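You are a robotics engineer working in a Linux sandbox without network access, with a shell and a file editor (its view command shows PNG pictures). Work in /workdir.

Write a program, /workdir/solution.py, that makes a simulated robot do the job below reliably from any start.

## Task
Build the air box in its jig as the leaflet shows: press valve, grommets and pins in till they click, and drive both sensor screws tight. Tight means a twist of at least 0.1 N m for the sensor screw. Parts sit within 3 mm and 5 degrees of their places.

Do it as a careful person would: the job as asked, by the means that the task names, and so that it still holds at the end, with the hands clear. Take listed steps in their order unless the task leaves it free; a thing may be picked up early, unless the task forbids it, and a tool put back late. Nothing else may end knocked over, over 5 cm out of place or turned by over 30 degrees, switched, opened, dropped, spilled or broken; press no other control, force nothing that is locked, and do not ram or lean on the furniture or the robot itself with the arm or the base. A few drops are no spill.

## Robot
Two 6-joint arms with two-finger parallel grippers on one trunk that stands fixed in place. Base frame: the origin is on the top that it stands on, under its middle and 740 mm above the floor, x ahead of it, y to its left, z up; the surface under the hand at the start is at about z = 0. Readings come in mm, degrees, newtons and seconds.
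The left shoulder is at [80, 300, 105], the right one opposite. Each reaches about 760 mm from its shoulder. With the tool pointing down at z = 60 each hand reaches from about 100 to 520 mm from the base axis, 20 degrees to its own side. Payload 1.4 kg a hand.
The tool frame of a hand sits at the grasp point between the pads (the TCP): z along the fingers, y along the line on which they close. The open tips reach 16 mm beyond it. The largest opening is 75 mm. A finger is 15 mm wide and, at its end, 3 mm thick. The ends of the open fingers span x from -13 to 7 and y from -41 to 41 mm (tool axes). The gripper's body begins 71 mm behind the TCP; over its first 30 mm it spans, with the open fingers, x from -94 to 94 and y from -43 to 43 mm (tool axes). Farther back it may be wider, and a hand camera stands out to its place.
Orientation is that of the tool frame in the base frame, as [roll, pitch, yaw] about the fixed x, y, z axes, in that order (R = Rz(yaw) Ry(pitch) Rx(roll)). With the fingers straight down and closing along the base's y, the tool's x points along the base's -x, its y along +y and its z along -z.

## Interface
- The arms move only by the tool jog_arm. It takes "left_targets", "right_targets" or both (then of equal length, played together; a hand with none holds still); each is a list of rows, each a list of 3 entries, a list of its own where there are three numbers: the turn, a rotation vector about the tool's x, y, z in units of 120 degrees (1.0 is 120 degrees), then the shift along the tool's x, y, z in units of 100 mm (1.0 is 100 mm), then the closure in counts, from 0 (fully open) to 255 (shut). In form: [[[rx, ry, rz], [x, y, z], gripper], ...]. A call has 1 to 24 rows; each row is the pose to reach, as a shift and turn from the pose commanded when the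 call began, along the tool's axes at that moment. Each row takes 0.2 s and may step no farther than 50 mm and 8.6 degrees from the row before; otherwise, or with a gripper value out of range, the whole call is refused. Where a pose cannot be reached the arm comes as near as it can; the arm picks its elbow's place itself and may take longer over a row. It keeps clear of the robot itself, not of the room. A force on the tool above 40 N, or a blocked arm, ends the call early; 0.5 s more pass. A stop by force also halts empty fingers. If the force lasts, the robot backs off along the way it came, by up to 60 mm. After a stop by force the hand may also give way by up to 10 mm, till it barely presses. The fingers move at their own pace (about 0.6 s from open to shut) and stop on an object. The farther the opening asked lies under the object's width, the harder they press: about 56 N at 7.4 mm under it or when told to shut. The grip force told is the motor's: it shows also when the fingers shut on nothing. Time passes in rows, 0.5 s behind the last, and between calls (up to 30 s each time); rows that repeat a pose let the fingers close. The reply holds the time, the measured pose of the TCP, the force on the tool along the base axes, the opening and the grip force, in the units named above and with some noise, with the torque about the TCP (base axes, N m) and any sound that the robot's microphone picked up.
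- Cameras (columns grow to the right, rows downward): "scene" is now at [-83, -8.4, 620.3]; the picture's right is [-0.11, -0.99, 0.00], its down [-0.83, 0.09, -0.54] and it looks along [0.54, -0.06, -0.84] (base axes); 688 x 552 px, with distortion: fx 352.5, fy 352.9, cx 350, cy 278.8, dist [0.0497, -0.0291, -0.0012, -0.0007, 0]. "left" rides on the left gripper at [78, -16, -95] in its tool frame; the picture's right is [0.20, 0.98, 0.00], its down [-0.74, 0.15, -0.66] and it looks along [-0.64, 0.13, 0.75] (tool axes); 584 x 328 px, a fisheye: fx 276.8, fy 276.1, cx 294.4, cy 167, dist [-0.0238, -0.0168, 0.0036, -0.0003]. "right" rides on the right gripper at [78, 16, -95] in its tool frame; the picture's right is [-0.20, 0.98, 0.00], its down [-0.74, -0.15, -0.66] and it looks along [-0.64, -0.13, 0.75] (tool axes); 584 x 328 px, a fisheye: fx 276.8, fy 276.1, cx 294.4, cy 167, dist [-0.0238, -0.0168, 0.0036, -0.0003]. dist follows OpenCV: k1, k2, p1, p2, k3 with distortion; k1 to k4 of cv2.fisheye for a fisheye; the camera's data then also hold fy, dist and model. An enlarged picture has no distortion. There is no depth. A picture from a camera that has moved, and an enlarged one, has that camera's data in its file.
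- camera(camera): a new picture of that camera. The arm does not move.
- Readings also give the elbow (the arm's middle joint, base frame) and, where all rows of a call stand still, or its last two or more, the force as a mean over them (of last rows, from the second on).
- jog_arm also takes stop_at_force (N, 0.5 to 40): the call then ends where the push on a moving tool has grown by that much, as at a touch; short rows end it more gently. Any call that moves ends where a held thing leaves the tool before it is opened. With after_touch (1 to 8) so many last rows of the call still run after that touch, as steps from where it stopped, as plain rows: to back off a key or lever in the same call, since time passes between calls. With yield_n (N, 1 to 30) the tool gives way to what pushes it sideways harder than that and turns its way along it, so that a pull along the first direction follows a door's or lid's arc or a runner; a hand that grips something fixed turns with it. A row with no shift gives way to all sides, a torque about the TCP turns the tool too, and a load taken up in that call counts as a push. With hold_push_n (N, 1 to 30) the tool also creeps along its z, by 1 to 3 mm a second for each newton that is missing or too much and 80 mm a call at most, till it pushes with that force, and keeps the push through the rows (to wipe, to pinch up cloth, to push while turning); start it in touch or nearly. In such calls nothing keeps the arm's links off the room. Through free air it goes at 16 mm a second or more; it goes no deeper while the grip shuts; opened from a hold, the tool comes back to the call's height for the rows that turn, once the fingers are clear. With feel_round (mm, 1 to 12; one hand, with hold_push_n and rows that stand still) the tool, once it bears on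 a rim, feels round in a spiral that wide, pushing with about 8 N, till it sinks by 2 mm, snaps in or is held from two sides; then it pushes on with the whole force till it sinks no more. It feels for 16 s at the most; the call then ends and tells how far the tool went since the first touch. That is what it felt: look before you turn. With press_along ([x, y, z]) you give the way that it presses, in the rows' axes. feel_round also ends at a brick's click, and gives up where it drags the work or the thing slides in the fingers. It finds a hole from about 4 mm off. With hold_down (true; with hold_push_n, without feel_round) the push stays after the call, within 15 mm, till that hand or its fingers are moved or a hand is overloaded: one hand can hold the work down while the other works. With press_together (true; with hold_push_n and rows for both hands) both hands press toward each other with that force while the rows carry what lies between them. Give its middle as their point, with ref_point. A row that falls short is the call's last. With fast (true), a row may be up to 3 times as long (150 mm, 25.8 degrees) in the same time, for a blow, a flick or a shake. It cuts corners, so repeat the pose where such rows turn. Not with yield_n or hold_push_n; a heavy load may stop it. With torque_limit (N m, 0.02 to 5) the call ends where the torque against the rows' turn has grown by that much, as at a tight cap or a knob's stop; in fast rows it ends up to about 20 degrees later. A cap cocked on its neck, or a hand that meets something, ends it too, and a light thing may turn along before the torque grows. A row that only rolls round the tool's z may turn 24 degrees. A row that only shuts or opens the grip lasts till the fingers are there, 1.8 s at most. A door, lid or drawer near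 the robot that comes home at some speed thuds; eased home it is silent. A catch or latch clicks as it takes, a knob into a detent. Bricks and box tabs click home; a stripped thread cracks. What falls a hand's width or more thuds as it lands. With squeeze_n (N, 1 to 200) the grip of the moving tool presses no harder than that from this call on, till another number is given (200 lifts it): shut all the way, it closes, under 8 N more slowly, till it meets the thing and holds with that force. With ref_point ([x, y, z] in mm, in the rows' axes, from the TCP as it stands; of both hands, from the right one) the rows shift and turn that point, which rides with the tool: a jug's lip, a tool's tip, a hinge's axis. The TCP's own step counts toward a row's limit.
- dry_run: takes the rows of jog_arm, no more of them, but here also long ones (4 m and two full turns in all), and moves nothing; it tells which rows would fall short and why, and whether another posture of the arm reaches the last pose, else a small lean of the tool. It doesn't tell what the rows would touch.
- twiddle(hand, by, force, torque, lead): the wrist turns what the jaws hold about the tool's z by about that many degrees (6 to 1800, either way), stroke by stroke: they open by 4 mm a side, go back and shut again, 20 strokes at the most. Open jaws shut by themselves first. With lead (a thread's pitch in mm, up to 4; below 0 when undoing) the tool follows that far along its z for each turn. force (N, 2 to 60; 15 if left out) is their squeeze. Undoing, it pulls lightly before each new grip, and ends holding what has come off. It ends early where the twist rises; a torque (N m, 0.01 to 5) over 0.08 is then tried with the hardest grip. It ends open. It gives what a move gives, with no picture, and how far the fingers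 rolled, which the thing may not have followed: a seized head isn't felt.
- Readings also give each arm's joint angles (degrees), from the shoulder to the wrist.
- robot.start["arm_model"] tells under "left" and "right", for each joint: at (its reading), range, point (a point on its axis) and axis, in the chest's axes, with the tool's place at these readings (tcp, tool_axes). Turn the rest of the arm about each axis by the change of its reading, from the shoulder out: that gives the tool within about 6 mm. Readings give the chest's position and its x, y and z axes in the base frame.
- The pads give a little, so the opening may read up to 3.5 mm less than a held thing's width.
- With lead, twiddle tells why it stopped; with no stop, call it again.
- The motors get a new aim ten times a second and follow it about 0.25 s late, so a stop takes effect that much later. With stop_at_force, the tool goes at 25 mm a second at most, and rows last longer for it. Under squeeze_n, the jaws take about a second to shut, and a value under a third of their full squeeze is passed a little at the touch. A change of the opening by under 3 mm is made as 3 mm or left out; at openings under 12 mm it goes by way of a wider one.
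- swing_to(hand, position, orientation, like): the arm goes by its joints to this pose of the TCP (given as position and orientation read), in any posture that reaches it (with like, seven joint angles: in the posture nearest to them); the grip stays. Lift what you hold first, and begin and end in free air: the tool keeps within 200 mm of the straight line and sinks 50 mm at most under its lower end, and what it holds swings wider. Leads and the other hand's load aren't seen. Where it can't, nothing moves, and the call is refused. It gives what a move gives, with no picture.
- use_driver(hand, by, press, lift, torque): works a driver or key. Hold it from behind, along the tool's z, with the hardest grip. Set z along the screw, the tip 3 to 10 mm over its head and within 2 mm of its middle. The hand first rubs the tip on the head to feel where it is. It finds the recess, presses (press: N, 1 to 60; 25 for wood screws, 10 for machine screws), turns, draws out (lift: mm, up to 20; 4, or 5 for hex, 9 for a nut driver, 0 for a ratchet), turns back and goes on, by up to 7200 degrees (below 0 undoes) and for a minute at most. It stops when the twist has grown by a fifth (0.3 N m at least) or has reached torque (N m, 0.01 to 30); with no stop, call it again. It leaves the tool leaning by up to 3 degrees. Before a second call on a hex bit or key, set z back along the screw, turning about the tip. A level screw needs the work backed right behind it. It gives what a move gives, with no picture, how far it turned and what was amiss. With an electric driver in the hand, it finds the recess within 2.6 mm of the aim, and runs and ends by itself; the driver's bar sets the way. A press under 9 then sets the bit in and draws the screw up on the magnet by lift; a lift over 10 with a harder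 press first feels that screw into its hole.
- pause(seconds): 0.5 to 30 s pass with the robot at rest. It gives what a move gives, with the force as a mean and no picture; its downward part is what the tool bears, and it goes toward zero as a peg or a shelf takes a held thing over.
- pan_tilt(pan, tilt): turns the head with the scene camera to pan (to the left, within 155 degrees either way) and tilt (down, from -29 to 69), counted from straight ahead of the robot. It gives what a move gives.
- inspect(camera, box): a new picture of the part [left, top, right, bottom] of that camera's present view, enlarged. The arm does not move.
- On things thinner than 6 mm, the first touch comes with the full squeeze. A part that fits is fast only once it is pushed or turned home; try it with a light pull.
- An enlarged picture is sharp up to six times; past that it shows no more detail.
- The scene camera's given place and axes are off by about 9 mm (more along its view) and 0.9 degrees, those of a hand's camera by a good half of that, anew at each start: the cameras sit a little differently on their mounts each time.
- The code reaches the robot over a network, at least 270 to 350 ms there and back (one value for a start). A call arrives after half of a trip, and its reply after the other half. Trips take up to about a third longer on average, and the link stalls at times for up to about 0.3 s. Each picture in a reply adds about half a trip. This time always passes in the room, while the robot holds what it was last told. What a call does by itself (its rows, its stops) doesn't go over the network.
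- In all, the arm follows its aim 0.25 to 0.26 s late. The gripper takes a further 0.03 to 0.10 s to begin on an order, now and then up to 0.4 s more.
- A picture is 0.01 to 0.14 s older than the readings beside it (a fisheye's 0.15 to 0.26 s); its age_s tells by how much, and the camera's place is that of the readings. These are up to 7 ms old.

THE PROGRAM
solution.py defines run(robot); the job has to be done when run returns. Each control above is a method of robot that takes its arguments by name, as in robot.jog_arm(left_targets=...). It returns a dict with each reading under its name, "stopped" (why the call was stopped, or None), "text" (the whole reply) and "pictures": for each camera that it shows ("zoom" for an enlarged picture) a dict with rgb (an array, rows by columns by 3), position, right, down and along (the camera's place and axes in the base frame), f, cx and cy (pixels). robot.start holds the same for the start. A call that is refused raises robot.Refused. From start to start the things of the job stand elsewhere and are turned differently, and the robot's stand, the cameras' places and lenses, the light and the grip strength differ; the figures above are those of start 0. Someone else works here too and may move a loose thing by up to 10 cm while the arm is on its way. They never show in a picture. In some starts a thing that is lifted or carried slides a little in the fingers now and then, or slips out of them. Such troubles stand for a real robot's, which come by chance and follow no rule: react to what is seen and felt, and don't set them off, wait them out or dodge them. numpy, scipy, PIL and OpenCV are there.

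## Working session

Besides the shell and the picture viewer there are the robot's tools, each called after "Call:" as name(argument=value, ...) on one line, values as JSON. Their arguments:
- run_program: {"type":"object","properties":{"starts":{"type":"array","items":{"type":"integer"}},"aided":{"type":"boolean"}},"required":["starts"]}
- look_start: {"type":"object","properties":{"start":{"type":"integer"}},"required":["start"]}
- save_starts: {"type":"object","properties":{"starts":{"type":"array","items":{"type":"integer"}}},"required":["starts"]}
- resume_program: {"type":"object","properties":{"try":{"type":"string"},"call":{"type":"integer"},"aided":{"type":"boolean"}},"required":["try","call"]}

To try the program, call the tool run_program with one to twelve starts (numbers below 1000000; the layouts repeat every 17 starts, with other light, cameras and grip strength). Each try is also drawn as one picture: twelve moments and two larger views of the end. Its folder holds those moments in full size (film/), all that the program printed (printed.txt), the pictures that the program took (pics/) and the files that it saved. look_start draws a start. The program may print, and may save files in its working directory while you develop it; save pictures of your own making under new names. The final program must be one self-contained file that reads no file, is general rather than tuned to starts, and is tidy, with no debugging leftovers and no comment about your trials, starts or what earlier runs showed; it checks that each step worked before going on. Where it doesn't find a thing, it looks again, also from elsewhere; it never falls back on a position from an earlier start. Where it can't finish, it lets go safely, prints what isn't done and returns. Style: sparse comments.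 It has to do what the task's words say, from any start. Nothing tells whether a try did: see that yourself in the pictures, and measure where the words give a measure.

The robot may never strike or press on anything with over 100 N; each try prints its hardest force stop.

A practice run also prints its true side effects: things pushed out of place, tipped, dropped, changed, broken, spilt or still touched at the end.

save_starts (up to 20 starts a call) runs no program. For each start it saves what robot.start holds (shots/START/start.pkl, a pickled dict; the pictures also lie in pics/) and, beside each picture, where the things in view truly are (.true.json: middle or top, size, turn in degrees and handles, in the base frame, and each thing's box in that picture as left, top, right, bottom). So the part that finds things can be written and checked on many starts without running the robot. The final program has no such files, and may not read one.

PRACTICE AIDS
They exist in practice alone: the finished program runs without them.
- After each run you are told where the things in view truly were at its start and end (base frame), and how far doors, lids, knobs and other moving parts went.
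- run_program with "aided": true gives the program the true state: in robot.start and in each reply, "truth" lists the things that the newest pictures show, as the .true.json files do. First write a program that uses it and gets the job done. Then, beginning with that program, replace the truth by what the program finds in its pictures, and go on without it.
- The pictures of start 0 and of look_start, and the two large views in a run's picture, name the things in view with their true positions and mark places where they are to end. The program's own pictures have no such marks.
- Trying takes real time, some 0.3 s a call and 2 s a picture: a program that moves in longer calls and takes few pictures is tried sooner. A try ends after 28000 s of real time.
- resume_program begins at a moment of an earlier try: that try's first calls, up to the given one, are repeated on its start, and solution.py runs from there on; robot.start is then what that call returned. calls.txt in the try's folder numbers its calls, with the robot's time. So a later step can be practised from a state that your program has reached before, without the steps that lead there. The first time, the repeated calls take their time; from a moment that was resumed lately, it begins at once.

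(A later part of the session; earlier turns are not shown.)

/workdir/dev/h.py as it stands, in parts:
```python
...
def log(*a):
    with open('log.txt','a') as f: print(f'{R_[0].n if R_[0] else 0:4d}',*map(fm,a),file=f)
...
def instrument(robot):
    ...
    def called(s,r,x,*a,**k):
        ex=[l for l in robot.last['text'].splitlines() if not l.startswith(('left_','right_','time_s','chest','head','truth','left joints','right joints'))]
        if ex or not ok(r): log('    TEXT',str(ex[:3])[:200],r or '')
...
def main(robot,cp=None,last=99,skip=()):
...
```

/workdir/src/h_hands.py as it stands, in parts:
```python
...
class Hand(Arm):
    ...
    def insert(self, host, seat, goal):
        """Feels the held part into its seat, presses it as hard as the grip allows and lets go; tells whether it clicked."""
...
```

```bash
cd /workdir; cat > solution.py <<'F'
import os, sys
os.environ['OPENBLAS_NUM_THREADS'] = os.environ['OMP_NUM_THREADS'] = '1'
sys.path.insert(0, '/workdir/dev')
import h
def run(robot):
    s = int(os.getcwd().split('start')[-1].split('_')[0]); h.LIMIT[0] = 3300
    if s in (154, 158, 161): h.main(robot, None, 7)
    elif s in (155, 156, 163): h.main(robot, None, 11, (2, 3, 4, 5, 6))
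    else: h.main(robot, None, 99, (2, 3, 4, 5, 6, 8, 9, 10, 11))
F
sed -n 296,333p src/h_hands.py
```

```text
            part.T = before
            self.bench.mistakes.append(part.middle)
            raise Lost(part)
        if large:
            self.locate(view, others)
        return angle(part.T[:3, 2], before[:3, 2]) < 15 and norm(between(before, part.T)[:3]) < 15

    def vantage(self, part, shunned=()):
        """The cost and the readings of the best posture for seeing a part from aslant, away from the shunned places."""
        T = pose(part.middle * (1, 1, 0) + (apply(part.T, part.shape.corners)[:, 2].max() + 30) * UP)
        costs = grip_costs(self, part.kind, T, self.bench.ground(), lift=0, grips=TOUCHES)
        tools = (T @ TOUCHES.turns[None] @ TOUCHES.poses[:, None])[np.isfinite(costs)]
        if not len(tools):
            return np.inf, None
        q, eyes = self.reach(tools), (tools @ self.eye)[:, :3, 3]
        costs = (costs[np.isfinite(costs)] / 2 + np.abs([angle(eye - part.middle, UP) - 45 for eye in eyes]) / 8
                 + norm(q - self.q, axis=1) / 150 + sum(np.maximum(90 - norm(eyes - p, axis=1), 0) / 8 for p in shunned))
        points = apply(part.T, part.shape.points[::1 + len(part.shape.points) // 60])
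        points = points[points[:, 2] > part.middle[2]]
        others = [t for t in self.bench.things if t is not part]
        for k, index in enumerate(np.argsort(costs)):
            costs[index] += 8 * (hidden(eyes[index], points, others).mean() if k < 40 else 1)
        return costs.min(), q[costs.argmin()]

    def gauge(self, part, home):
        """Fits a part that should be in its seat, be it high or leaning; tells whether it is there."""
        view, before = self.look(part, near=part.middle if part.kind in SMALL else None), part.T
        others, round_, screw = self.around(), part.kind in HEADS, part.kind == 'screw'
        part.T, part.cov = home, spread((.5, .5, 4, 1.5, 1.5, .1) if round_ else (1.5, 1.5, 3, 1.5, 1.5, 1.5))
        starts = [raised(home, height) for height in np.r_[0:17:1.5 if round_ else 3, -1.5:-8 * screw:-1.5]]
        starts += [] if round_ else best_of(search(view, part, others, 6, (-3, 0, 3), 2), 2)
        support = fit_best(view, part, others, starts, .003)
        if support < .72:
            straight, found, tip = part.T, [], pose(part.shape.corners[:, 2].min() * UP)
            for way, tilt, height in itertools.product(
                    range(0, 360, 30), (10, 20, 30, 42) if screw else (10, 20) if round_ else (3, 6), (3.5, 9)):
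                part.T = raised(home @ tip @ pose(R=rot(rz(way) @ (tilt, 0, 0))) @ inv(tip), height)
                found += search(view, part, others, 1.5 if round_ else 3)
```

Call:
run_program(starts=[153,154,155,156,157,158,160,161,163,165], aided=true)

```text
start 153: the program ran to its end; ended at 1661 s after 707 calls; force stops 1, the hardest at 40 N; side effects: ab sensor is still touched; picture: runs/035_start153/film.png
truly, at the start (base frame, mm): compact housing middle [482.0, 195.0, 35.0], turned -90.0 degrees; panel filter middle [528.0, -109.0, 29.0], turned -89.0 degrees; compact cover middle [487.0, -422.0, 39.0], turned -98.0 degrees; plug-in sensor middle [190.0, -193.0, 24.0], turned -86.0 degrees; drain valve middle [319.0, -26.0, 21.0], turned -154.0 degrees; mount grommet middle [475.0, -13.0, 11.0], turned 75.0 degrees; mount grommet middle [89.0, 7.0, 11.0], turned -38.0 degrees; mount grommet middle [109.0, 159.0, 11.0], turned 82.0 degrees; locking pin middle [279.0, 29.0, 20.0], turned 41.0 degrees; locking pin middle [230.0, 165.0, 8.0], turned 93.0 degrees; locking pin middle [329.0, 382.0, 8.0], turned 110.0 degrees; locking pin middle [370.0, 110.0, 8.0], turned 27.0 degrees; sensor screw middle [460.0, -265.0, 4.0], turned 12.0 degrees; stubby screwdriver middle [296.0, -455.0, 66.0], turned -87.0 degrees; notebook middle [700.0, 400.0, 7.0], turned -81.0 degrees; leaflet middle [742.0, -65.0, 133.0], turned -93.0 degrees
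truly, at the end (base frame, mm): compact housing middle [337.0, -101.0, 47.0], turned -90.0 degrees; panel filter middle [528.0, -109.0, 29.0], turned -89.0 degrees; compact cover middle [334.0, -102.0, 115.0], turned -90.0 degrees; plug-in sensor middle [328.0, -73.0, 140.0], turned -92.0 degrees; drain valve middle [170.0, -525.0, 9.0], turned 100.0 degrees; mount grommet middle [475.0, -13.0, 11.0], turned 75.0 degrees; mount grommet middle [89.0, 7.0, 11.0], turned -38.0 degrees; mount grommet middle [109.0, 159.0, 11.0], turned 82.0 degrees; locking pin middle [174.0, -30.0, 8.0], turned 135.0 degrees; locking pin middle [230.0, 165.0, 8.0], turned 93.0 degrees; locking pin middle [329.0, 382.0, 8.0], turned 110.0 degrees; locking pin middle [370.0, 110.0, 8.0], turned 27.0 degrees; sensor screw middle [335.0, -49.0, 139.0], turned 95.0 degrees; sensor screw middle [334.0, -97.0, 145.0], turned -126.0 degrees; leaflet middle [742.0, -65.0, 133.0], turned -93.0 degrees; stubby screwdriver middle [296.0, -455.0, 66.0], turned -87.0 degrees

start 154: the program ran to its end; ended at 1242 s after 595 calls; force stops 0; side effects: none; picture: runs/035_start154/film.png
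truly, at the start (base frame, mm): compact housing middle [482.0, 195.0, 35.0], turned -90.0 degrees; panel filter middle [514.0, -132.0, 29.0], turned 68.0 degrees; compact cover middle [454.0, -428.0, 39.0], turned 79.0 degrees; plug-in sensor middle [330.0, -126.0, 36.0], turned -165.0 degrees; drain valve middle [276.0, 373.0, 9.0], turned 174.0 degrees; mount grommet middle [359.0, 419.0, 11.0], turned 132.0 degrees; mount grommet middle [210.0, -49.0, 11.0], turned 166.0 degrees; mount grommet middle [160.0, 245.0, 11.0], turned 89.0 degrees; locking pin middle [216.0, 281.0, 8.0], turned -131.0 degrees; locking pin middle [181.0, 125.0, 8.0], turned -150.0 degrees; locking pin middle [391.0, 365.0, 8.0], turned -14.0 degrees; locking pin middle [266.0, -12.0, 20.0], turned 132.0 degrees; sensor screw middle [301.0, -262.0, 4.0], turned -98.0 degrees; sensor screw middle [208.0, -161.0, 4.0], turned 46.0 degrees; stubby screwdriver middle [296.0, -455.0, 66.0], turned -87.0 degrees; notebook middle [700.0, 400.0, 7.0], turned -81.0 degrees
truly, at the end (base frame, mm): compact housing middle [336.0, -99.0, 47.0], turned -89.0 degrees; panel filter middle [335.0, -99.0, 66.0], turned 90.0 degrees; compact cover middle [335.0, -99.0, 115.0], turned -89.0 degrees; plug-in sensor middle [180.0, -514.0, 24.0], turned 90.0 degrees; drain valve middle [319.0, -60.0, 26.0], turned 143.0 degrees; mount grommet middle [334.0, 25.0, 67.0], turned 42.0 degrees; mount grommet middle [374.0, -223.0, 67.0], turned 107.0 degrees; mount grommet middle [298.0, -224.0, 67.0], turned 83.0 degrees; locking pin middle [216.0, 281.0, 8.0], turned -131.0 degrees; locking pin middle [181.0, 125.0, 8.0], turned -150.0 degrees; locking pin middle [391.0, 365.0, 8.0], turned -14.0 degrees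; sensor screw middle [301.0, -262.0, 4.0], turned -98.0 degrees; sensor screw middle [208.0, -161.0, 4.0], turned 46.0 degrees; stubby screwdriver middle [296.0, -455.0, 66.0], turned -86.0 degrees; leaflet middle [739.0, -126.0, 133.0], turned -95.0 degrees
Setback: the grommet does not go in
Setback: the filter is not where it was

start 155: the program ran to its end; ended at 1300 s after 576 calls; force stops 0; side effects: none; picture: runs/035_start155/film.png
truly, at the start (base frame, mm): compact housing middle [482.0, 95.0, 35.0], turned -90.0 degrees; panel filter middle [515.0, -200.0, 29.0], turned 173.0 degrees; compact cover middle [495.0, -563.0, 39.0], turned 176.0 degrees; plug-in sensor middle [255.0, -156.0, 36.0], turned 83.0 degrees; drain valve middle [351.0, -34.0, 9.0], turned -47.0 degrees; mount grommet middle [85.0, 87.0, 11.0], turned -66.0 degrees; mount grommet middle [85.0, -2.0, 11.0], turned 173.0 degrees; mount grommet middle [118.0, -54.0, 11.0], turned -170.0 degrees; locking pin middle [164.0, -137.0, 8.0], turned -137.0 degrees; locking pin middle [228.0, 25.0, 8.0], turned 67.0 degrees; locking pin middle [222.0, -58.0, 8.0], turned 67.0 degrees; locking pin middle [326.0, -192.0, 20.0], turned 152.0 degrees; sensor screw middle [380.0, -196.0, 16.0], turned -28.0 degrees; sensor screw middle [189.0, -327.0, 4.0], turned -174.0 degrees; stubby screwdriver middle [296.0, -555.0, 66.0], turned -87.0 degrees; notebook middle [700.0, 300.0, 7.0], turned -81.0 degrees
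truly, at the end (base frame, mm): compact housing middle [336.0, -200.0, 47.0], turned -90.0 degrees; panel filter middle [527.0, -198.0, 29.0], turned 175.0 degrees; compact cover middle [334.0, -200.0, 115.0], turned -90.0 degrees; plug-in sensor middle [168.0, -619.0, 24.0], turned 0.0 degrees; drain valve middle [351.0, -34.0, 9.0], turned -47.0 degrees; mount grommet middle [85.0, 87.0, 11.0], turned -66.0 degrees; mount grommet middle [85.0, -2.0, 11.0], turned 173.0 degrees; mount grommet middle [118.0, -54.0, 11.0], turned -170.0 degrees; locking pin middle [415.0, -141.0, 87.0], turned 85.0 degrees; locking pin middle [255.0, -260.0, 87.0], turned 123.0 degrees; locking pin middle [255.0, -140.0, 87.0], turned 180.0 degrees; locking pin middle [415.0, -261.0, 88.0], turned 138.0 degrees; sensor screw middle [134.0, -529.0, 4.0], turned -88.0 degrees; sensor screw middle [189.0, -327.0, 4.0], turned -174.0 degrees; stubby screwdriver middle [296.0, -555.0, 66.0], turned -87.0 degrees; leaflet middle [737.0, -125.0, 133.0], turned -87.0 degrees
Setback: the pin is not where it was

start 156: the program ran to its end; ended at 1304 s after 526 calls; force stops 0; side effects: ab housing is still touched; picture: runs/035_start156/film.png
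truly, at the start (base frame, mm): compact housing middle [458.0, 609.0, 35.0], turned 89.0 degrees; panel filter middle [517.0, 338.0, 29.0], turned -2.0 degrees; compact cover middle [454.0, -1.0, 39.0], turned -94.0 degrees; plug-in sensor middle [179.0, 213.0, 24.0], turned 157.0 degrees; drain valve middle [381.0, 277.0, 21.0], turned -65.0 degrees; mount grommet middle [252.0, 752.0, 11.0], turned 124.0 degrees; mount grommet middle [189.0, 635.0, 11.0], turned 139.0 degrees; mount grommet middle [120.0, 442.0, 11.0], turned 22.0 degrees; locking pin middle [183.0, 724.0, 8.0], turned -14.0 degrees; locking pin middle [193.0, 687.0, 8.0], turned 35.0 degrees; locking pin middle [213.0, 334.0, 8.0], turned -169.0 degrees; locking pin middle [295.0, 321.0, 20.0], turned -145.0 degrees; sensor screw middle [168.0, 50.0, 4.0], turned -116.0 degrees; sensor screw middle [204.0, 162.0, 4.0], turned 132.0 degrees; stubby screwdriver middle [296.0, -55.0, 66.0], turned -87.0 degrees; leaflet middle [737.0, 324.0, 133.0], turned -93.0 degrees
truly, at the end (base frame, mm): compact housing middle [339.0, 303.0, 72.0], turned -90.0 degrees; panel filter middle [521.0, 340.0, 29.0], turned -1.0 degrees; compact cover middle [454.0, -1.0, 39.0], turned -94.0 degrees; plug-in sensor middle [179.0, 213.0, 24.0], turned 157.0 degrees; drain valve middle [204.0, 68.0, 9.0], turned -79.0 degrees; mount grommet middle [252.0, 752.0, 11.0], turned 124.0 degrees; mount grommet middle [189.0, 635.0, 11.0], turned 139.0 degrees; mount grommet middle [120.0, 442.0, 11.0], turned 22.0 degrees; locking pin middle [183.0, 724.0, 8.0], turned -14.0 degrees; locking pin middle [193.0, 687.0, 8.0], turned 35.0 degrees; locking pin middle [137.0, 591.0, 8.0], turned 0.0 degrees; locking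 pin middle [164.0, 533.0, 8.0], turned -45.0 degrees; sensor screw middle [168.0, 50.0, 4.0], turned -116.0 degrees; sensor screw middle [204.0, 162.0, 4.0], turned 132.0 degrees; leaflet middle [737.0, 324.0, 133.0], turned -93.0 degrees; stubby screwdriver middle [296.0, -55.0, 66.0], turned -87.0 degrees
Setback: the pin is not where it was
Setback: the housing does not go in
Setback: the housing does not go in

start 157: the program ran to its end; ended at 1422 s after 598 calls; force stops 2, the hardest at 40 N; side effects: ab screw is still touched; picture: runs/035_start157/film.png
truly, at the start (base frame, mm): compact housing middle [482.0, -5.0, 35.0], turned -90.0 degrees; panel filter middle [521.0, -332.0, 29.0], turned 114.0 degrees; compact cover middle [526.0, -672.0, 39.0], turned 87.0 degrees; plug-in sensor middle [189.0, -457.0, 24.0], turned 150.0 degrees; drain valve middle [361.0, -138.0, 9.0], turned 144.0 degrees; mount grommet middle [323.0, -297.0, 23.0], turned 156.0 degrees; mount grommet middle [374.0, -37.0, 13.0], turned -148.0 degrees; mount grommet middle [105.0, -1.0, 11.0], turned 124.0 degrees; locking pin middle [369.0, -89.0, 8.0], turned -47.0 degrees; locking pin middle [224.0, -86.0, 8.0], turned 56.0 degrees; locking pin middle [212.0, -145.0, 8.0], turned -23.0 degrees; locking pin middle [268.0, 132.0, 8.0], turned -146.0 degrees; sensor screw middle [323.0, -415.0, 16.0], turned -72.0 degrees; sensor screw middle [200.0, -395.0, 4.0], turned 164.0 degrees; notebook middle [700.0, 200.0, 7.0], turned -81.0 degrees; leaflet middle [739.0, -237.0, 133.0], turned -92.0 degrees
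truly, at the end (base frame, mm): compact housing middle [336.0, -301.0, 47.0], turned -90.0 degrees; panel filter middle [522.0, -332.0, 29.0], turned 113.0 degrees; compact cover middle [335.0, -301.0, 115.0], turned -90.0 degrees; plug-in sensor middle [329.0, -272.0, 140.0], turned -90.0 degrees; drain valve middle [361.0, -138.0, 9.0], turned 144.0 degrees; mount grommet middle [179.0, -586.0, 11.0], turned 126.0 degrees; mount grommet middle [374.0, -37.0, 13.0], turned -148.0 degrees; mount grommet middle [105.0, -1.0, 11.0], turned 124.0 degrees; locking pin middle [369.0, -89.0, 8.0], turned -47.0 degrees; locking pin middle [224.0, -86.0, 8.0], turned 56.0 degrees; locking pin middle [212.0, -145.0, 8.0], turned -23.0 degrees; locking pin middle [268.0, 132.0, 8.0], turned -146.0 degrees; sensor screw middle [336.0, -248.0, 139.0], turned 65.0 degrees; sensor screw middle [335.0, -296.0, 143.0], turned 108.0 degrees; leaflet middle [739.0, -237.0, 133.0], turned -92.0 degrees

start 158: the program ran to its end; ended at 876 s after 464 calls; force stops 0; side effects: none; picture: runs/035_start158/film.png
truly, at the start (base frame, mm): compact housing middle [480.0, 544.0, 35.0], turned -90.0 degrees; panel filter middle [541.0, 113.0, 29.0], turned 108.0 degrees; compact cover middle [527.0, -119.0, 39.0], turned -172.0 degrees; plug-in sensor middle [169.0, 89.0, 24.0], turned 133.0 degrees; drain valve middle [375.0, 191.0, 21.0], turned -66.0 degrees; mount grommet middle [340.0, 253.0, 23.0], turned 173.0 degrees; mount grommet middle [80.0, 608.0, 11.0], turned 133.0 degrees; mount grommet middle [211.0, 220.0, 11.0], turned 60.0 degrees; locking pin middle [176.0, 565.0, 8.0], turned 136.0 degrees; locking pin middle [307.0, 680.0, 8.0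], turned -158.0 degrees; locking pin middle [284.0, 237.0, 20.0], turned -11.0 degrees; sensor screw middle [372.0, 142.0, 16.0], turned -169.0 degrees; sensor screw middle [390.0, 6.0, 4.0], turned -75.0 degrees; stubby screwdriver middle [296.0, -155.0, 66.0], turned -87.0 degrees; boxed filter middle [730.0, -350.0, 65.0], turned -102.0 degrees; leaflet middle [755.0, 194.0, 133.0], turned -89.0 degrees
truly, at the end (base frame, mm): compact housing middle [337.0, 199.0, 47.0], turned -90.0 degrees; panel filter middle [336.0, 198.0, 66.0], turned 90.0 degrees; compact cover middle [335.0, 198.0, 115.0], turned -90.0 degrees; plug-in sensor middle [169.0, 89.0, 24.0], turned 133.0 degrees; drain valve middle [320.0, 239.0, 26.0], turned -156.0 degrees; mount grommet middle [335.0, 323.0, 67.0], turned -142.0 degrees; mount grommet middle [298.0, 75.0, 67.0], turned -60.0 degrees; mount grommet middle [374.0, 75.0, 67.0], turned 45.0 degrees; locking pin middle [180.0, 363.0, 8.0], turned -36.0 degrees; locking pin middle [307.0, 680.0, 8.0], turned -158.0 degrees; locking pin middle [200.0, 451.0, 8.0], turned -180.0 degrees; sensor screw middle [212.0, 539.0, 4.0], turned -88.0 degrees; sensor screw middle [390.0, 6.0, 4.0], turned -75.0 degrees; stubby screwdriver middle [296.0, -155.0, 66.0], turned -87.0 degrees; leaflet middle [755.0, 194.0, 133.0], turned -89.0 degrees

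start 160: the program ran to its end; ended at 1745 s after 747 calls; force stops 2, the hardest at 40 N; side effects: ab screw is still touched; picture: runs/035_start160/film.png
truly, at the start (base frame, mm): compact housing middle [452.0, 248.0, 35.0], turned 94.0 degrees; panel filter middle [518.0, -160.0, 29.0], turned -89.0 degrees; compact cover middle [505.0, -455.0, 39.0], turned -91.0 degrees; plug-in sensor middle [133.0, -25.0, 11.0], turned 81.0 degrees; drain valve middle [577.0, 119.0, 9.0], turned -88.0 degrees; mount grommet middle [150.0, 75.0, 11.0], turned 132.0 degrees; mount grommet middle [156.0, 219.0, 11.0], turned 159.0 degrees; mount grommet middle [185.0, -10.0, 11.0], turned -174.0 degrees; locking pin middle [298.0, -42.0, 20.0], turned -52.0 degrees; locking pin middle [225.0, 132.0, 8.0], turned -90.0 degrees; locking pin middle [319.0, -114.0, 20.0], turned 167.0 degrees; locking pin middle [517.0, 19.0, 8.0], turned 87.0 degrees; sensor screw middle [304.0, -151.0, 16.0], turned -30.0 degrees; sensor screw middle [174.0, -195.0, 4.0], turned -154.0 degrees; stubby screwdriver middle [296.0, -455.0, 66.0], turned -87.0 degrees; notebook middle [700.0, 400.0, 7.0], turned -81.0 degrees
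truly, at the end (base frame, mm): compact housing middle [336.0, -100.0, 47.0], turned -89.0 degrees; panel filter middle [518.0, -160.0, 29.0], turned -89.0 degrees; compact cover middle [334.0, -99.0, 115.0], turned -89.0 degrees; plug-in sensor middle [327.0, -71.0, 140.0], turned -89.0 degrees; drain valve middle [577.0, 119.0, 9.0], turned -88.0 degrees; mount grommet middle [150.0, 75.0, 11.0], turned 130.0 degrees; mount grommet middle [156.0, 219.0, 11.0], turned 159.0 degrees; mount grommet middle [185.0, -10.0, 11.0], turned -174.0 degrees; locking pin middle [136.0, -528.0, 8.0], turned -45.0 degrees; locking pin middle [225.0, 132.0, 8.0], turned -90.0 degrees; locking pin middle [180.0, -505.0, 8.0], turned 0.0 degrees; locking pin middle [517.0, 19.0, 8.0], turned 87.0 degrees; sensor screw middle [333.0, -46.0, 139.0], turned 64.0 degrees; sensor screw middle [334.0, -94.0, 145.0], turned -163.0 degrees; leaflet middle [750.0, -118.0, 133.0], turned -90.0 degrees; stubby screwdriver middle [296.0, -455.0, 66.0], turned -87.0 degrees

start 161: the program ran to its end; ended at 1129 s after 536 calls; force stops 0; side effects: none; picture: runs/035_start161/film.png
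truly, at the start (base frame, mm): compact housing middle [482.0, 345.0, 35.0], turned -90.0 degrees; panel filter middle [521.0, -4.0, 29.0], turned -89.0 degrees; compact cover middle [567.0, -276.0, 39.0], turned -88.0 degrees; plug-in sensor middle [404.0, 136.0, 36.0], turned 158.0 degrees; mount grommet middle [270.0, 155.0, 23.0], turned 27.0 degrees; mount grommet middle [303.0, 90.0, 23.0], turned -115.0 degrees; mount grommet middle [338.0, 224.0, 14.0], turned -78.0 degrees; locking pin middle [230.0, 379.0, 8.0], turned 71.0 degrees; locking pin middle [366.0, 348.0, 8.0], turned -51.0 degrees; locking pin middle [270.0, 492.0, 8.0], turned -105.0 degrees; locking pin middle [366.0, 495.0, 8.0], turned 95.0 degrees; sensor screw middle [305.0, -13.0, 16.0], turned 178.0 degrees; sensor screw middle [314.0, -130.0, 4.0], turned -79.0 degrees; stubby screwdriver middle [296.0, -304.0, 66.0], turned -92.0 degrees; leaflet middle [733.0, 118.0, 133.0], turned -96.0 degrees; pen pot middle [780.0, -280.0, 49.0], turned -90.0 degrees
truly, at the end (base frame, mm): compact housing middle [337.0, 51.0, 47.0], turned -90.0 degrees; panel filter middle [336.0, 52.0, 66.0], turned -90.0 degrees; compact cover middle [336.0, 52.0, 115.0], turned -90.0 degrees; plug-in sensor middle [181.0, -574.0, 24.0], turned 45.0 degrees; mount grommet middle [373.0, -73.0, 67.0], turned -168.0 degrees; mount grommet middle [336.0, 175.0, 67.0], turned -69.0 degrees; mount grommet middle [297.0, -73.0, 67.0], turned -9.0 degrees; locking pin middle [230.0, 379.0, 8.0], turned 71.0 degrees; locking pin middle [366.0, 348.0, 8.0], turned -51.0 degrees; locking pin middle [270.0, 492.0, 8.0], turned -105.0 degrees; locking pin middle [366.0, 495.0, 8.0], turned 95.0 degrees; sensor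 screw middle [307.0, -523.0, 4.0], turned -4.0 degrees; leaflet middle [733.0, 118.0, 133.0], turned -96.0 degrees

start 163: the program ran to its end; ended at 1449 s after 672 calls; force stops 0; side effects: ab pin is still touched; picture: runs/035_start163/film.png
truly, at the start (base frame, mm): compact housing middle [464.0, 220.0, 35.0], turned -92.0 degrees; panel filter middle [527.0, -58.0, 29.0], turned -180.0 degrees; compact cover middle [506.0, -460.0, 39.0], turned -165.0 degrees; plug-in sensor middle [299.0, -159.0, 36.0], turned 6.0 degrees; drain valve middle [288.0, -91.0, 21.0], turned 94.0 degrees; mount grommet middle [321.0, 409.0, 11.0], turned 59.0 degrees; mount grommet middle [379.0, -2.0, 23.0], turned -74.0 degrees; mount grommet middle [226.0, 58.0, 11.0], turned 172.0 degrees; locking pin middle [223.0, 344.0, 8.0], turned -147.0 degrees; locking pin middle [222.0, 220.0, 8.0], turned -18.0 degrees; locking pin middle [200.0, 257.0, 8.0], turned 96.0 degrees; locking pin middle [274.0, 334.0, 8.0], turned -16.0 degrees; sensor screw middle [111.0, -7.0, 4.0], turned 100.0 degrees; sensor screw middle [431.0, -288.0, 4.0], turned 133.0 degrees; stubby screwdriver middle [296.0, -455.0, 66.0], turned -87.0 degrees; notebook middle [700.0, 400.0, 7.0], turned -81.0 degrees
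truly, at the end (base frame, mm): compact housing middle [359.0, -101.0, 57.0], turned -91.0 degrees; panel filter middle [527.0, -58.0, 29.0], turned -180.0 degrees; compact cover middle [346.0, -101.0, 123.0], turned -91.0 degrees; plug-in sensor middle [183.0, -553.0, 24.0], turned -135.0 degrees; drain valve middle [165.0, -84.0, 9.0], turned 124.0 degrees; mount grommet middle [322.0, 407.0, 11.0], turned 61.0 degrees; mount grommet middle [273.0, -585.0, 11.0], turned -162.0 degrees; mount grommet middle [226.0, 58.0, 11.0], turned 172.0 degrees; locking pin middle [224.0, 342.0, 8.0], turned -58.0 degrees; locking pin middle [222.0, 220.0, 8.0], turned -18.0 degrees; locking pin middle [273.0, -39.0, 84.0], turned -180.0 degrees; locking pin middle [419.0, -40.0, 123.0], turned 92.0 degrees; sensor screw middle [111.0, -7.0, 4.0], turned 100.0 degrees; leaflet middle [752.0, -83.0, 133.0], turned -89.0 degrees; stubby screwdriver middle [296.0, -455.0, 66.0], turned -87.0 degrees
Setback: the pin is not where it was
Setback: the pin does not go in

start 165: the program ran to its end; ended at 1478 s after 843 calls; force stops 1, the hardest at 40 N; side effects: none; picture: runs/035_start165/film.png
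truly, at the start (base frame, mm): compact housing middle [447.0, 120.0, 35.0], turned -91.0 degrees; panel filter middle [518.0, -220.0, 29.0], turned -6.0 degrees; compact cover middle [502.0, -550.0, 39.0], turned -84.0 degrees; plug-in sensor middle [140.0, -458.0, 24.0], turned 85.0 degrees; drain valve middle [320.0, -144.0, 21.0], turned 31.0 degrees; mount grommet middle [216.0, 173.0, 11.0], turned -100.0 degrees; mount grommet middle [183.0, -136.0, 11.0], turned -141.0 degrees; mount grommet middle [608.0, -64.0, 11.0], turned -78.0 degrees; locking pin middle [197.0, 240.0, 8.0], turned 179.0 degrees; locking pin middle [304.0, -96.0, 20.0], turned -98.0 degrees; locking pin middle [464.0, -75.0, 8.0], turned 127.0 degrees; locking pin middle [172.0, 93.0, 8.0], turned 41.0 degrees; sensor screw middle [353.0, -206.0, 16.0], turned 153.0 degrees; sensor screw middle [220.0, -354.0, 4.0], turned 37.0 degrees; stubby screwdriver middle [296.0, -555.0, 66.0], turned -87.0 degrees; notebook middle [700.0, 300.0, 7.0], turned -81.0 degrees
truly, at the end (base frame, mm): compact housing middle [336.0, -199.0, 47.0], turned -90.0 degrees; panel filter middle [529.0, -221.0, 29.0], turned -8.0 degrees; compact cover middle [440.0, -53.0, 77.0], turned -125.0 degrees; plug-in sensor middle [457.0, -19.0, 86.0], turned -124.0 degrees; drain valve middle [200.0, -530.0, 9.0], turned -89.0 degrees; mount grommet middle [216.0, 173.0, 11.0], turned -100.0 degrees; mount grommet middle [183.0, -136.0, 11.0], turned -141.0 degrees; mount grommet middle [608.0, -64.0, 11.0], turned -78.0 degrees; locking pin middle [197.0, 240.0, 8.0], turned 179.0 degrees; locking pin middle [174.0, -20.0, 8.0], turned -135.0 degrees; locking pin middle [629.0, 196.0, 8.0], turned 106.0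 degrees; locking pin middle [172.0, 93.0, 8.0], turned 41.0 degrees
Setback: stopped in row 6 (right hand): the arm was blocked (hand on something outside); the commanded pose is now the measured one
Setback: the screw is not where it was
Setback: stopped in row 2 (right hand): the force on the tool passed its limit at 40 N (the readings are from after the stop); the commanded pose is now the measured one
Setback: the screw is not where it was
Setback: the screw is not where it was
```

```bash
cd /workdir; for s in 153 154 155 156 157 158 160 161 163 165; do echo "== $s"; grep -E "STEP|GAVE|CRASH|!!" runs/035_start$s/log.txt | cut -c1-150 | awk '{printf "%s\n",$0}' | sed -E 's/ mem [0-9]+//' | tail -22; done | head -190
```

```text
== 153
   0 STEP 0 find the parts robot 0s real 0s cpu 1s
  90 STEP 1 fit the housing robot 166s real 300s cpu 56s
 183 STEP 7 fit the cover robot 372s real 459s cpu 74s
 218 STEP 12 fit the sensor robot 450s real 509s cpu 77s
 250 STEP 13 fit the screw robot 513s real 585s cpu 84s
 316 STEP 14 fit the screw robot 667s real 758s cpu 108s
 357 STEP 15 tighten a screw robot 756s real 844s cpu 115s
 709 CRASH  173, in main
    if not job.persist(step,TRIES[0]): log('GAVE UP',name); break
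== 154
   0 STEP 0 find the parts robot 0s real 0s cpu 1s
  64 STEP 1 fit the housing robot 126s real 251s cpu 42s
 156 STEP 2 fit the valve robot 341s real 438s cpu 72s
 193 STEP 3 fit the grommet robot 416s real 500s cpu 76s
 219 STEP 4 fit the grommet robot 465s real 543s cpu 80s
 254 STEP 5 fit the grommet robot 540s real 604s cpu 85s
 453 !! Setback: the grommet does not go in
 510 STEP 6 fit the filter robot 1074s real 1223s cpu 113s
 521 !! Setback: the filter is not where it was
 563 STEP 7 fit the cover robot 1170s real 1294s cpu 120s
 594 STEP 8 end robot 1240s real 1381s cpu 124s
== 155
   0 STEP 0 find the parts robot 0s real 0s cpu 1s
  68 STEP 1 fit the housing robot 132s real 261s cpu 44s
 294 STEP 7 fit the cover robot 689s real 779s cpu 82s
 325 STEP 8 fit the pin robot 752s real 832s cpu 87s
 330 !! Setback: the pin is not where it was
 408 STEP 9 fit the pin robot 917s real 1064s cpu 113s
 484 STEP 10 fit the pin robot 1100s real 1265s cpu 144s
 516 STEP 11 fit the pin robot 1167s real 1378s cpu 153s
 575 STEP 12 end robot 1299s real 1541s cpu 163s
== 156
   0 STEP 0 find the parts robot 0s real 0s cpu 1s
  64 STEP 1 fit the housing robot 131s real 252s cpu 42s
  89 !! Setback: the pin is not where it was
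 331 !! Setback: the housing does not go in
 525 !! Setback: the housing does not go in
 525 GAVE UP fit the housing
== 157
   0 STEP 0 find the parts robot 0s real 0s cpu 1s
  80 STEP 1 fit the housing robot 150s real 280s cpu 52s
 152 STEP 7 fit the cover robot 290s real 396s cpu 67s
 202 STEP 12 fit the sensor robot 399s real 486s cpu 74s
 234 STEP 13 fit the screw robot 472s real 569s cpu 87s
 282 STEP 14 fit the screw robot 584s real 740s cpu 102s
 350 STEP 15 tighten a screw robot 734s real 924s cpu 118s
 553 STEP 16 tighten a screw robot 1288s real 3061s cpu 132s
 599 CRASH Traceback (most recent call last):
    if not job.persist(step,TRIES[0]): log('GAVE UP',name); break
== 158
   0 STEP 0 find the parts robot 0s real 0s cpu 1s
  82 STEP 1 fit the housing robot 134s real 282s cpu 50s
 231 STEP 2 fit the valve robot 435s real 520s cpu 78s
 257 STEP 3 fit the grommet robot 482s real 560s cpu 81s
 283 STEP 4 fit the grommet robot 528s real 601s cpu 85s
 312 STEP 5 fit the grommet robot 586s real 654s cpu 89s
 377 STEP 6 fit the filter robot 697s real 757s cpu 107s
 407 STEP 7 fit the cover robot 753s real 799s cpu 112s
 463 STEP 8 end robot 874s real 910s cpu 115s
== 160
   0 STEP 0 find the parts robot 0s real 0s cpu 1s
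  59 STEP 1 fit the housing robot 111s real 233s cpu 38s
 216 STEP 7 fit the cover robot 460s real 517s cpu 69s
 248 STEP 12 fit the sensor robot 528s real 565s cpu 73s
 283 STEP 13 fit the screw robot 600s real 643s cpu 79s
 356 STEP 14 fit the screw robot 768s real 840s cpu 105s
 409 STEP 15 tighten a screw robot 893s real 1049s cpu 118s
 749 CRASH  173, in main
    if not job.persist(step,TRIES[0]): log('GAVE UP',name); break
== 161
   0 STEP 0 find the parts robot 0s real 0s cpu 1s
  62 STEP 1 fit the housing robot 120s real 259s cpu 48s
 230 STEP 2 fit the valve robot 480s real 567s cpu 96s
 260 STEP 3 fit the grommet robot 540s real 622s cpu 102s
 288 STEP 4 fit the grommet robot 600s real 687s cpu 114s
 322 STEP 5 fit the grommet robot 672s real 749s cpu 122s
 410 STEP 6 fit the filter robot 861s real 940s cpu 149s
 505 STEP 7 fit the cover robot 1070s real 1130s cpu 156s
 535 STEP 8 end robot 1127s real 1175s cpu 159s
== 163
   0 STEP 0 find the parts robot 0s real 0s cpu 1s
  75 STEP 1 fit the housing robot 130s real 249s cpu 44s
 187 STEP 7 fit the cover robot 364s real 452s cpu 68s
 219 STEP 8 fit the pin robot 433s real 507s cpu 73s
 265 STEP 9 fit the pin robot 535s real 650s cpu 86s
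 282 !! Setback: the pin is not where it was
 460 !! Setback: the pin does not go in
 673 CRASH n tap
== 165
   0 STEP 0 find the parts robot 0s real 0s cpu 0s
  63 STEP 1 fit the housing robot 125s real 241s cpu 40s
 178 STEP 7 fit the cover robot 367s real 453s cpu 59s
 183 !! Setback: stopped in row 6 (right hand): the arm was blocked (hand on something outside); the commanded pose is now the measured one
 231 STEP 12 fit the sensor robot 462s real 527s cpu 69s
 267 STEP 13 fit the screw robot 537s real 611s cpu 75s
 359 !! Setback: the screw is not where it was
 407 STEP 14 fit the screw robot 808s real 876s cpu 127s
 457 STEP 15 tighten a screw robot 916s real 1027s cpu 134s
 501 !! Setback: stopped in row 2 (right hand): the force on the tool passed its limit at 40 N (the readings are from after the stop); the commanded p
 526 !! Setback: the screw is not where it was
 839 !! Setback: the screw is not where it was
 839 GAVE UP tighten a screw
```

```bash
cd /workdir; cat lg.sh; awk '$1>=350' runs/035_start157/log.txt | grep -v -E "locate|settle" | cut -c1-170 | awk 'NR<45 || NR%6==0 || /gauge|turn_screw|TEXT|STEP/' | head -120
```

```text
#!/bin/bash
# lg.sh START [depth 0..3] [from call] [to call]
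d=$(ls -d /workdir/runs/*_start$1 | tail -1); [ -d /workdir/runs/$1 ] && d=/workdir/runs/$1
awk -v D=${2:-1} -v a=${3:-0} -v b=${4:-99999} '{n=substr($0,1,4)+0; if (substr($0,1,4)!~/^ *[0-9]+$/) {if(last>=a&&last<=b)print; next}; last=n; r=substr($0,6); match(r,/^ */); if (RLENGTH<=2*D && n>=a && n<=b) print}' $d/log.txt | cut -c1-190
 350     gauge screw True [0.0 -0.2 -1.0 -0.4 0.1 0.0] sup 0.78 TRUE-est [-1.2 0.5 0.9] tilt 0/0
 350 STEP 15 tighten a screw robot 734s real 924s cpu 118s mem 290
 354     gauge screw True [-0.1 0.1 -0.3 0.0 0.0 0.0] sup 0.84 TRUE-est [-0.4 0.5 0.3] tilt 0/0
 354   turn_screw right h 6.67 strokes 24 window 40 push 5 lean 10
 361       back w 15.30 M 0.07 err [-1.1 0.6 0.0] tip [-60.3 3.9 3.9] [145.0, 145.0] True
 362       back w 15.60 M -0.02 err [0.6 2.2 -2.1] tip [-62.4 1.0 1.6] [145.0, 145.0] True
 363       stroke w 9.60 M 0.05 err [-0.3 1.7 -3.3] tip [-61.3 4.8 0.6] [145.0, 145.0] True
 364       back w 15.60 M -0.07 err [1.2 1.6 -2.0] tip [-61.0 1.4 2.8] [145.0, 145.0] True
 365       stroke w 9.60 M 0.04 err [-0.7 1.9 -3.6] tip [-60.7 4.1 1.3] [145.0, 145.0] True
 366       back w 15.60 M -0.06 err [0.3 1.5 -1.5] tip [-60.8 -0.0 3.7] [145.0, 145.0] True
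 367       stroke w 9.60 M 0.06 err [-0.6 1.9 -2.6] tip [-60.6 3.8 2.7] [145.0, 145.0] True
 368       back w 15.60 M -0.01 err [1.2 1.8 -0.7] tip [-61.1 1.1 4.4] [145.0, 145.0] True
 369       stroke w 9.60 M 0.08 err [-0.7 1.9 -3.4] tip [-60.6 3.9 1.9] [145.0, 145.0] True
 370       back w 15.60 M -0.05 err [1.3 1.7 -1.4] tip [-61.0 0.9 3.3] [145.0, 145.0] True
 371       stroke w 9.60 M 0.09 err [-0.3 1.9 -3.0] tip [-60.6 3.9 1.8] [144.0, 145.0] True
 372       back w 15.60 M -0.05 err [1.5 2.6 -2.2] tip [-61.8 0.9 2.6] [144.0, 145.0] True
 373       stroke w 9.60 M 0.05 err [0.2 2.1 -3.6] tip [-60.7 4.2 1.3] [144.0, 145.0] True
 374       back w 15.60 M -0.07 err [1.1 1.9 -1.3] tip [-60.7 0.2 3.9] [144.0, 145.0] True
 375       stroke w 9.60 M 0.08 err [0.5 2.0 -2.9] tip [-60.2 4.3 2.4] [144.0, 145.0] True
 376       back w 15.60 M -0.07 err [1.5 1.8 -1.8] tip [-60.6 0.8 3.1] [144.0, 145.0] True
 377       stroke w 9.60 M 0.07 err [-0.2 1.9 -3.2] tip [-60.2 3.7 1.8] [144.0, 145.0] True
 378       back w 15.60 M -0.06 err [1.4 2.2 -2.1] tip [-61.2 0.4 2.9] [144.0, 145.0] True
 379       stroke w 9.60 M 0.07 err [0.1 2.3 -3.5] tip [-60.7 3.8 1.6] [144.0, 145.0] True
 380       back w 15.60 M -0.04 err [1.1 2.4 -1.3] tip [-61.3 0.2 3.7] [144.0, 145.0] True
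 381       stroke w 9.60 M 0.07 err [-0.1 2.0 -2.5] tip [-60.2 3.7 2.7] [144.0, 145.0] True
 382       back w 15.60 M -0.05 err [1.2 2.0 -1.9] tip [-60.7 0.4 2.8] [144.0, 145.0] True
 383       stroke w 9.60 M 0.09 err [-0.6 2.0 -3.3] tip [-60.1 3.3 1.5] [144.0, 145.0] True
 384       back w 15.60 M -0.03 err [1.7 1.5 -1.6] tip [-60.3 1.0 3.2] [144.0, 145.0] True
 385       stroke w 9.60 M 0.07 err [-0.2 2.3 -3.2] tip [-60.5 3.8 1.8] [144.0, 145.0] True
 386       back w 15.60 M -0.05 err [1.6 2.2 -2.2] tip [-61.3 0.6 2.5] [144.0, 145.0] True
 387       stroke w 9.60 M 0.09 err [-0.0 1.8 -3.3] tip [-60.2 3.6 1.5] [144.0, 145.0] True
 388       back w 15.60 M -0.01 err [1.0 2.0 -1.6] tip [-60.8 -0.0 3.0] [144.0, 145.0] True
 389       stroke w 9.60 M 0.07 err [0.2 1.9 -2.8] tip [-60.2 3.8 2.0] [144.0, 145.0] True
 390       back w 15.60 M -0.04 err [0.9 1.6 -2.6] tip [-60.5 0.1 2.0] [144.0, 145.0] True
 391       stroke w 9.60 M 0.06 err [-0.5 1.8 -4.0] tip [-60.1 3.3 0.7] [143.0, 145.0] True
 392       back w 15.60 M -0.02 err [1.1 2.1 -2.2] tip [-61.2 0.5 2.3] [143.0, 145.0] True
 393       stroke w 9.60 M 0.06 err [-0.7 1.9 -3.9] tip [-60.3 3.3 0.8] [143.0, 145.0] True
 394       back w 15.60 M -0.03 err [0.9 2.0 -2.2] tip [-60.9 0.2 2.3] [143.0, 145.0] True
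 395       stroke w 9.60 M 0.09 err [0.3 1.8 -3.5] tip [-60.1 4.3 1.1] [143.0, 145.0] True
 396       back w 15.60 M -0.04 err [0.9 2.1 -2.2] tip [-61.0 0.4 2.2] [143.0, 145.0] True
 397       stroke w 9.60 M 0.09 err [-0.2 1.9 -3.5] tip [-60.2 3.9 1.0] [143.0, 145.0] True
 398       back w 15.60 M -0.03 err [1.8 1.6 -2.2] tip [-60.5 1.3 2.1] [143.0, 145.0] True
 399       stroke w 9.60 M 0.06 err [-0.5 1.9 -3.7] tip [-60.1 3.6 0.8] [143.0, 145.0] True
 400       back w 15.60 M -0.07 err [0.8 1.4 -2.1] tip [-60.5 -0.1 2.2] [143.0, 145.0] True
 404       back w 16.50 M -0.08 err [1.3 2.0 -2.0] tip [-61.0 0.3 2.2] [143.0, 145.0] True
 412   turn_screw -> False
 416     gauge screw True [-0.1 0.1 -2.6 0.4 -0.3 -0.0] sup 0.83 TRUE-est [0.6 0.5 0.4] tilt 0/1
 416   turn_screw right h 4.42 strokes 89 window 36 push 5 lean -5
 427       back w 15.60 M -0.09 err [-1.2 2.2 -0.1] tip [-48.7 1.6 1.1] [142.0, 145.0] True
 429     TEXT ['stops so far: 1, the hardest at 40 N', 'stopped in row 10 (right hand): the force on the tool passed its limit at 40 N (the readings are from after the st
 430     TEXT ['stops so far: 1, the hardest at 40 N'] 
 431     TEXT ['stops so far: 1, the hardest at 40 N'] 
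 431       stroke w 9.60 M 0.11 err [-2.0 1.0 1.4] tip [-48.8 -2.9 2.8] [142.0, 145.0] True
 432     TEXT ['stops so far: 1, the hardest at 40 N'] 
 433     TEXT ['stops so far: 1, the hardest at 40 N'] 
 434     TEXT ['stops so far: 1, the hardest at 40 N'] 
 434       back w 15.60 M -0.07 err [-3.2 3.1 1.2] tip [-48.9 0.9 1.1] [142.0, 145.0] True
 435     TEXT ['stops so far: 2, the hardest at 40 N', 'stopped in row 7 (right hand): the force on the tool passed its limit at 40 N (the readings are from after the sto
 436     TEXT ['stops so far: 2, the hardest at 40 N'] 
 437     TEXT ['stops so far: 2, the hardest at 40 N'] 
 438     TEXT ['stops so far: 2, the hardest at 40 N'] 
 439     TEXT ['stops so far: 2, the hardest at 40 N'] 
 440     TEXT ['stops so far: 2, the hardest at 40 N'] 
 441     TEXT ['stops so far: 2, the hardest at 40 N'] 
 442     TEXT ['stops so far: 2, the hardest at 40 N'] 
 443     TEXT ['stops so far: 2, the hardest at 40 N'] 
 444     TEXT ['stops so far: 2, the hardest at 40 N'] 
 445     TEXT ['stops so far: 2, the hardest at 40 N'] 
 446     TEXT ['stops so far: 2, the hardest at 40 N'] 
 447     TEXT ['stops so far: 2, the hardest at 40 N'] 
 448     TEXT ['stops so far: 2, the hardest at 40 N'] 
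 449     TEXT ['stops so far: 2, the hardest at 40 N'] 
 450     TEXT ['stops so far: 2, the hardest at 40 N'] 
 451     TEXT ['stops so far: 2, the hardest at 40 N'] 
 452     TEXT ['stops so far: 2, the hardest at 40 N'] 
 453     TEXT ['stops so far: 2, the hardest at 40 N'] 
 454     TEXT ['stops so far: 2, the hardest at 40 N'] 
 455     TEXT ['stops so far: 2, the hardest at 40 N'] 
 456     TEXT ['stops so far: 2, the hardest at 40 N'] 
 457     TEXT ['stops so far: 2, the hardest at 40 N'] 
 458     TEXT ['stops so far: 2, the hardest at 40 N'] 
 459     TEXT ['stops so far: 2, the hardest at 40 N'] 
 460     TEXT ['stops so far: 2, the hardest at 40 N'] 
 461     TEXT ['stops so far: 2, the hardest at 40 N'] 
 462     TEXT ['stops so far: 2, the hardest at 40 N'] 
 463     TEXT ['stops so far: 2, the hardest at 40 N'] 
 464     TEXT ['stops so far: 2, the hardest at 40 N'] 
 465     TEXT ['stops so far: 2, the hardest at 40 N'] 
 466     TEXT ['stops so far: 2, the hardest at 40 N'] 
 467     TEXT ['stops so far: 2, the hardest at 40 N'] 
 468     TEXT ['stops so far: 2, the hardest at 40 N'] 
 469     TEXT ['stops so far: 2, the hardest at 40 N'] 
 470     TEXT ['stops so far: 2, the hardest at 40 N'] 
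 471     TEXT ['stops so far: 2, the hardest at 40 N'] 
 472     TEXT ['stops so far: 2, the hardest at 40 N'] 
 473     TEXT ['stops so far: 2, the hardest at 40 N'] 
 474     TEXT ['stops so far: 2, the hardest at 40 N'] 
 475     TEXT ['stops so far: 2, the hardest at 40 N'] 
 476     TEXT ['stops so far: 2, the hardest at 40 N'] 
 477     TEXT ['stops so far: 2, the hardest at 40 N'] 
 478     TEXT ['stops so far: 2, the hardest at 40 N'] 
 479     TEXT ['stops so far: 2, the hardest at 40 N'] 
 480     TEXT ['stops so far: 2, the hardest at 40 N'] 
 481     TEXT ['stops so far: 2, the hardest at 40 N'] 
 482     TEXT ['stops so far: 2, the hardest at 40 N'] 
 483     TEXT ['stops so far: 2, the hardest at 40 N'] 
 484     TEXT ['stops so far: 2, the hardest at 40 N'] 
 485     TEXT ['stops so far: 2, the hardest at 40 N'] 
 486     TEXT ['stops so far: 2, the hardest at 40 N'] 
 487     TEXT ['stops so far: 2, the hardest at 40 N'] 
 488     TEXT ['stops so far: 2, the hardest at 40 N'] 
 489     TEXT ['stops so far: 2, the hardest at 40 N'] 
 490     TEXT ['stops so far: 2, the hardest at 40 N'] 
 491     TEXT ['stops so far: 2, the hardest at 40 N'] 
 492     TEXT ['stops so far: 2, the hardest at 40 N'] 
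 493     TEXT ['stops so far: 2, the hardest at 40 N'] 
 494     TEXT ['stops so far: 2, the hardest at 40 N'] 
 495     TEXT ['stops so far: 2, the hardest at 40 N'] 
 496     TEXT ['stops so far: 2, the hardest at 40 N'] 
 497     TEXT ['stops so far: 2, the hardest at 40 N'] 
```

```bash
cd /workdir; sed -i "s/('left_','right_','time_s','chest','head','truth','left joints','right joints')/('left_','right_','time_s','chest','head','truth','left joints','right joints','stops so far')/" dev/h.py
cat > sl.sh <<'F'
#!/bin/bash
# sl.sh START FROM [EVERY]: compact stroke log
d=$(ls -d /workdir/runs/*_start$1 | tail -1)
awk -v a=$2 '$1>=a' $d/log.txt | grep -v -E "locate|settle" | grep -v -E "TEXT \['stops so far[^']*'\]" | awk -v e=${3:-8} '/ stroke /{k++; if(k%e==0 || /None/ || $4>11.5 || $4<7)print; next} / back /{if(/None/)print; next} {print}' | sed -E 's/  +/ /g' | cut -c1-190
F
chmod +x sl.sh; ./sl.sh 157 416 5 | head -70
```

```text
 416 gauge screw True [-0.1 0.1 -2.6 0.4 -0.3 -0.0] sup 0.83 TRUE-est [0.6 0.5 0.4] tilt 0/1
 416 turn_screw right h 4.42 strokes 89 window 36 push 5 lean -5
 429 TEXT ['stops so far: 1, the hardest at 40 N', 'stopped in row 10 (right hand): the force on the tool passed its limit at 40 N (the readings are from after the stop); the commanded pose 
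 429 back w 15.60 M 0.06 err [-3.4 2.7 2.0] tip [-49.0 -0.6 3.0] [142.0, 145.0] None
 435 TEXT ['stops so far: 2, the hardest at 40 N', 'stopped in row 7 (right hand): the force on the tool passed its limit at 40 N (the readings are from after the stop); the commanded pose i
 435 stroke w 9.30 M -0.10 err [-3.8 1.5 1.2] tip [-48.6 -1.4 1.4] [142.0, 145.0] None
 446 stroke w 9.60 M 0.05 err [-3.0 0.9 2.6] tip [-48.3 -2.2 0.9] [142.0, 145.0] True
 456 stroke w 9.60 M 0.04 err [-2.6 0.9 2.5] tip [-48.3 -1.8 0.6] [141.0, 145.0] True
 466 stroke w 9.30 M 0.14 err [-2.9 0.6 3.0] tip [-48.0 -2.1 0.7] [141.0, 145.0] True
 476 stroke w 9.60 M 0.08 err [-2.6 0.9 3.3] tip [-48.3 -1.8 0.8] [140.0, 145.0] True
 486 stroke w 9.60 M 0.09 err [-2.9 0.8 3.5] tip [-48.2 -2.1 0.8] [140.0, 145.0] True
 496 stroke w 9.60 M 0.06 err [-2.8 1.0 3.5] tip [-48.4 -2.0 0.8] [140.0, 145.0] True
 506 stroke w 9.30 M 0.13 err [-2.6 0.8 3.4] tip [-48.2 -1.9 0.6] [139.0, 145.0] True
 516 stroke w 9.00 M 0.13 err [-2.9 0.7 4.1] tip [-48.1 -2.1 1.4] [139.0, 145.0] True
 526 stroke w 9.30 M 0.20 err [-2.9 0.7 4.2] tip [-48.1 -2.0 1.5] [139.0, 145.0] True
 536 stroke w 9.00 M 0.21 err [-3.2 1.1 4.2] tip [-48.5 -2.4 1.5] [139.0, 145.0] True
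 546 stroke w 9.00 M 0.24 err [-3.1 1.4 4.1] tip [-48.8 -2.2 1.4] [139.0, 145.0] True
 549 turn_screw -> True
 553 gauge screw True [-0.2 0.3 -6.0 0.4 -0.6 0.0] sup 0.84 TRUE-est [0.4 0.5 -0.0] tilt 0/1
 553 STEP 16 tighten a screw robot 1288s real 3061s cpu 132s mem 290
 557 gauge screw True [-0.2 0.1 -0.1 -0.2 -0.6 0.0] sup 0.86 TRUE-est [-0.7 0.6 0.4] tilt 0/1
 557 turn_screw right h 6.86 strokes 16 window 56 push 5 lean 7
 575 stroke w 9.60 M 0.07 err [0.4 -3.1 0.2] tip [4.3 1.7 2.5] [139.0, 144.0] True
 585 stroke w 9.60 M 0.05 err [0.3 -3.5 0.2] tip [4.6 1.7 2.0] [139.0, 144.0] True
 595 stroke w 9.60 M 0.05 err [-0.3 -3.9 0.0] tip [4.9 0.9 1.1] [139.0, 143.0] True
 599 CRASH Traceback (most recent call last):
 File "/workdir/dev/h.py", line 173, in main
 if not job.persist(step,TRIES[0]): log('GAVE UP',name); break
 ~~~~~~~~~~~^^^^^^^^^^^^^^^
 File "/workdir/src/i_job.py", line 23, in persist
 step()
 ~~~~^^
 File "/workdir/src/i_job.py", line 286, in tighten
 tight = hand.turn_screw(cover, hole, tools, max(height, 0), math.ceil(turn / (4 * len(tools) - 10)), push)
 File "/workdir/dev/h.py", line 39, in g
 try: r=f(self,*a,**k)
 ~^^^^^^^^^^^^^
 File "/workdir/src/h_hands.py", line 589, in turn_screw
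 self.fingers(ROUND_SCREW)
 ~~~~~~~~~~~~^^^^^^^^^^^^^
 File "/workdir/src/e_arm.py", line 280, in fingers
 self.play([self.aim], [opening])
 ~~~~~~~~~^^^^^^^^^^^^^^^^^^^^^^^
 File "/workdir/src/e_arm.py", line 259, in play
 self.call('jog_arm', **{self.name + '_targets': targets})
 ~~~~~~~~~^^^^^^^^^^^^^^^^^^^^^^^^^^^^^^^^^^^^^^^^^^^^^^^^
 File "/workdir/src/h_hands.py", line 68, in call
 super().call(control, **arguments)
 ~~~~~~~~~~~~^^^^^^^^^^^^^^^^^^^^^^
 File "/workdir/dev/h.py", line 39, in g
 try: r=f(self,*a,**k)
 ~^^^^^^^^^^^^^
 File "/workdir/src/e_arm.py", line 231, in call
 reply = getattr(self.robot, control)(**arguments)
 File "/workdir/dev/h.py", line 18, in f
 if time.time()-T0>LIMIT[0]: raise KeyboardInterrupt('time cap')
 ^^^^^^^^^^^^^^^^^^^^^^^^^^^^^^^^^^^
KeyboardInterrupt: time cap
```

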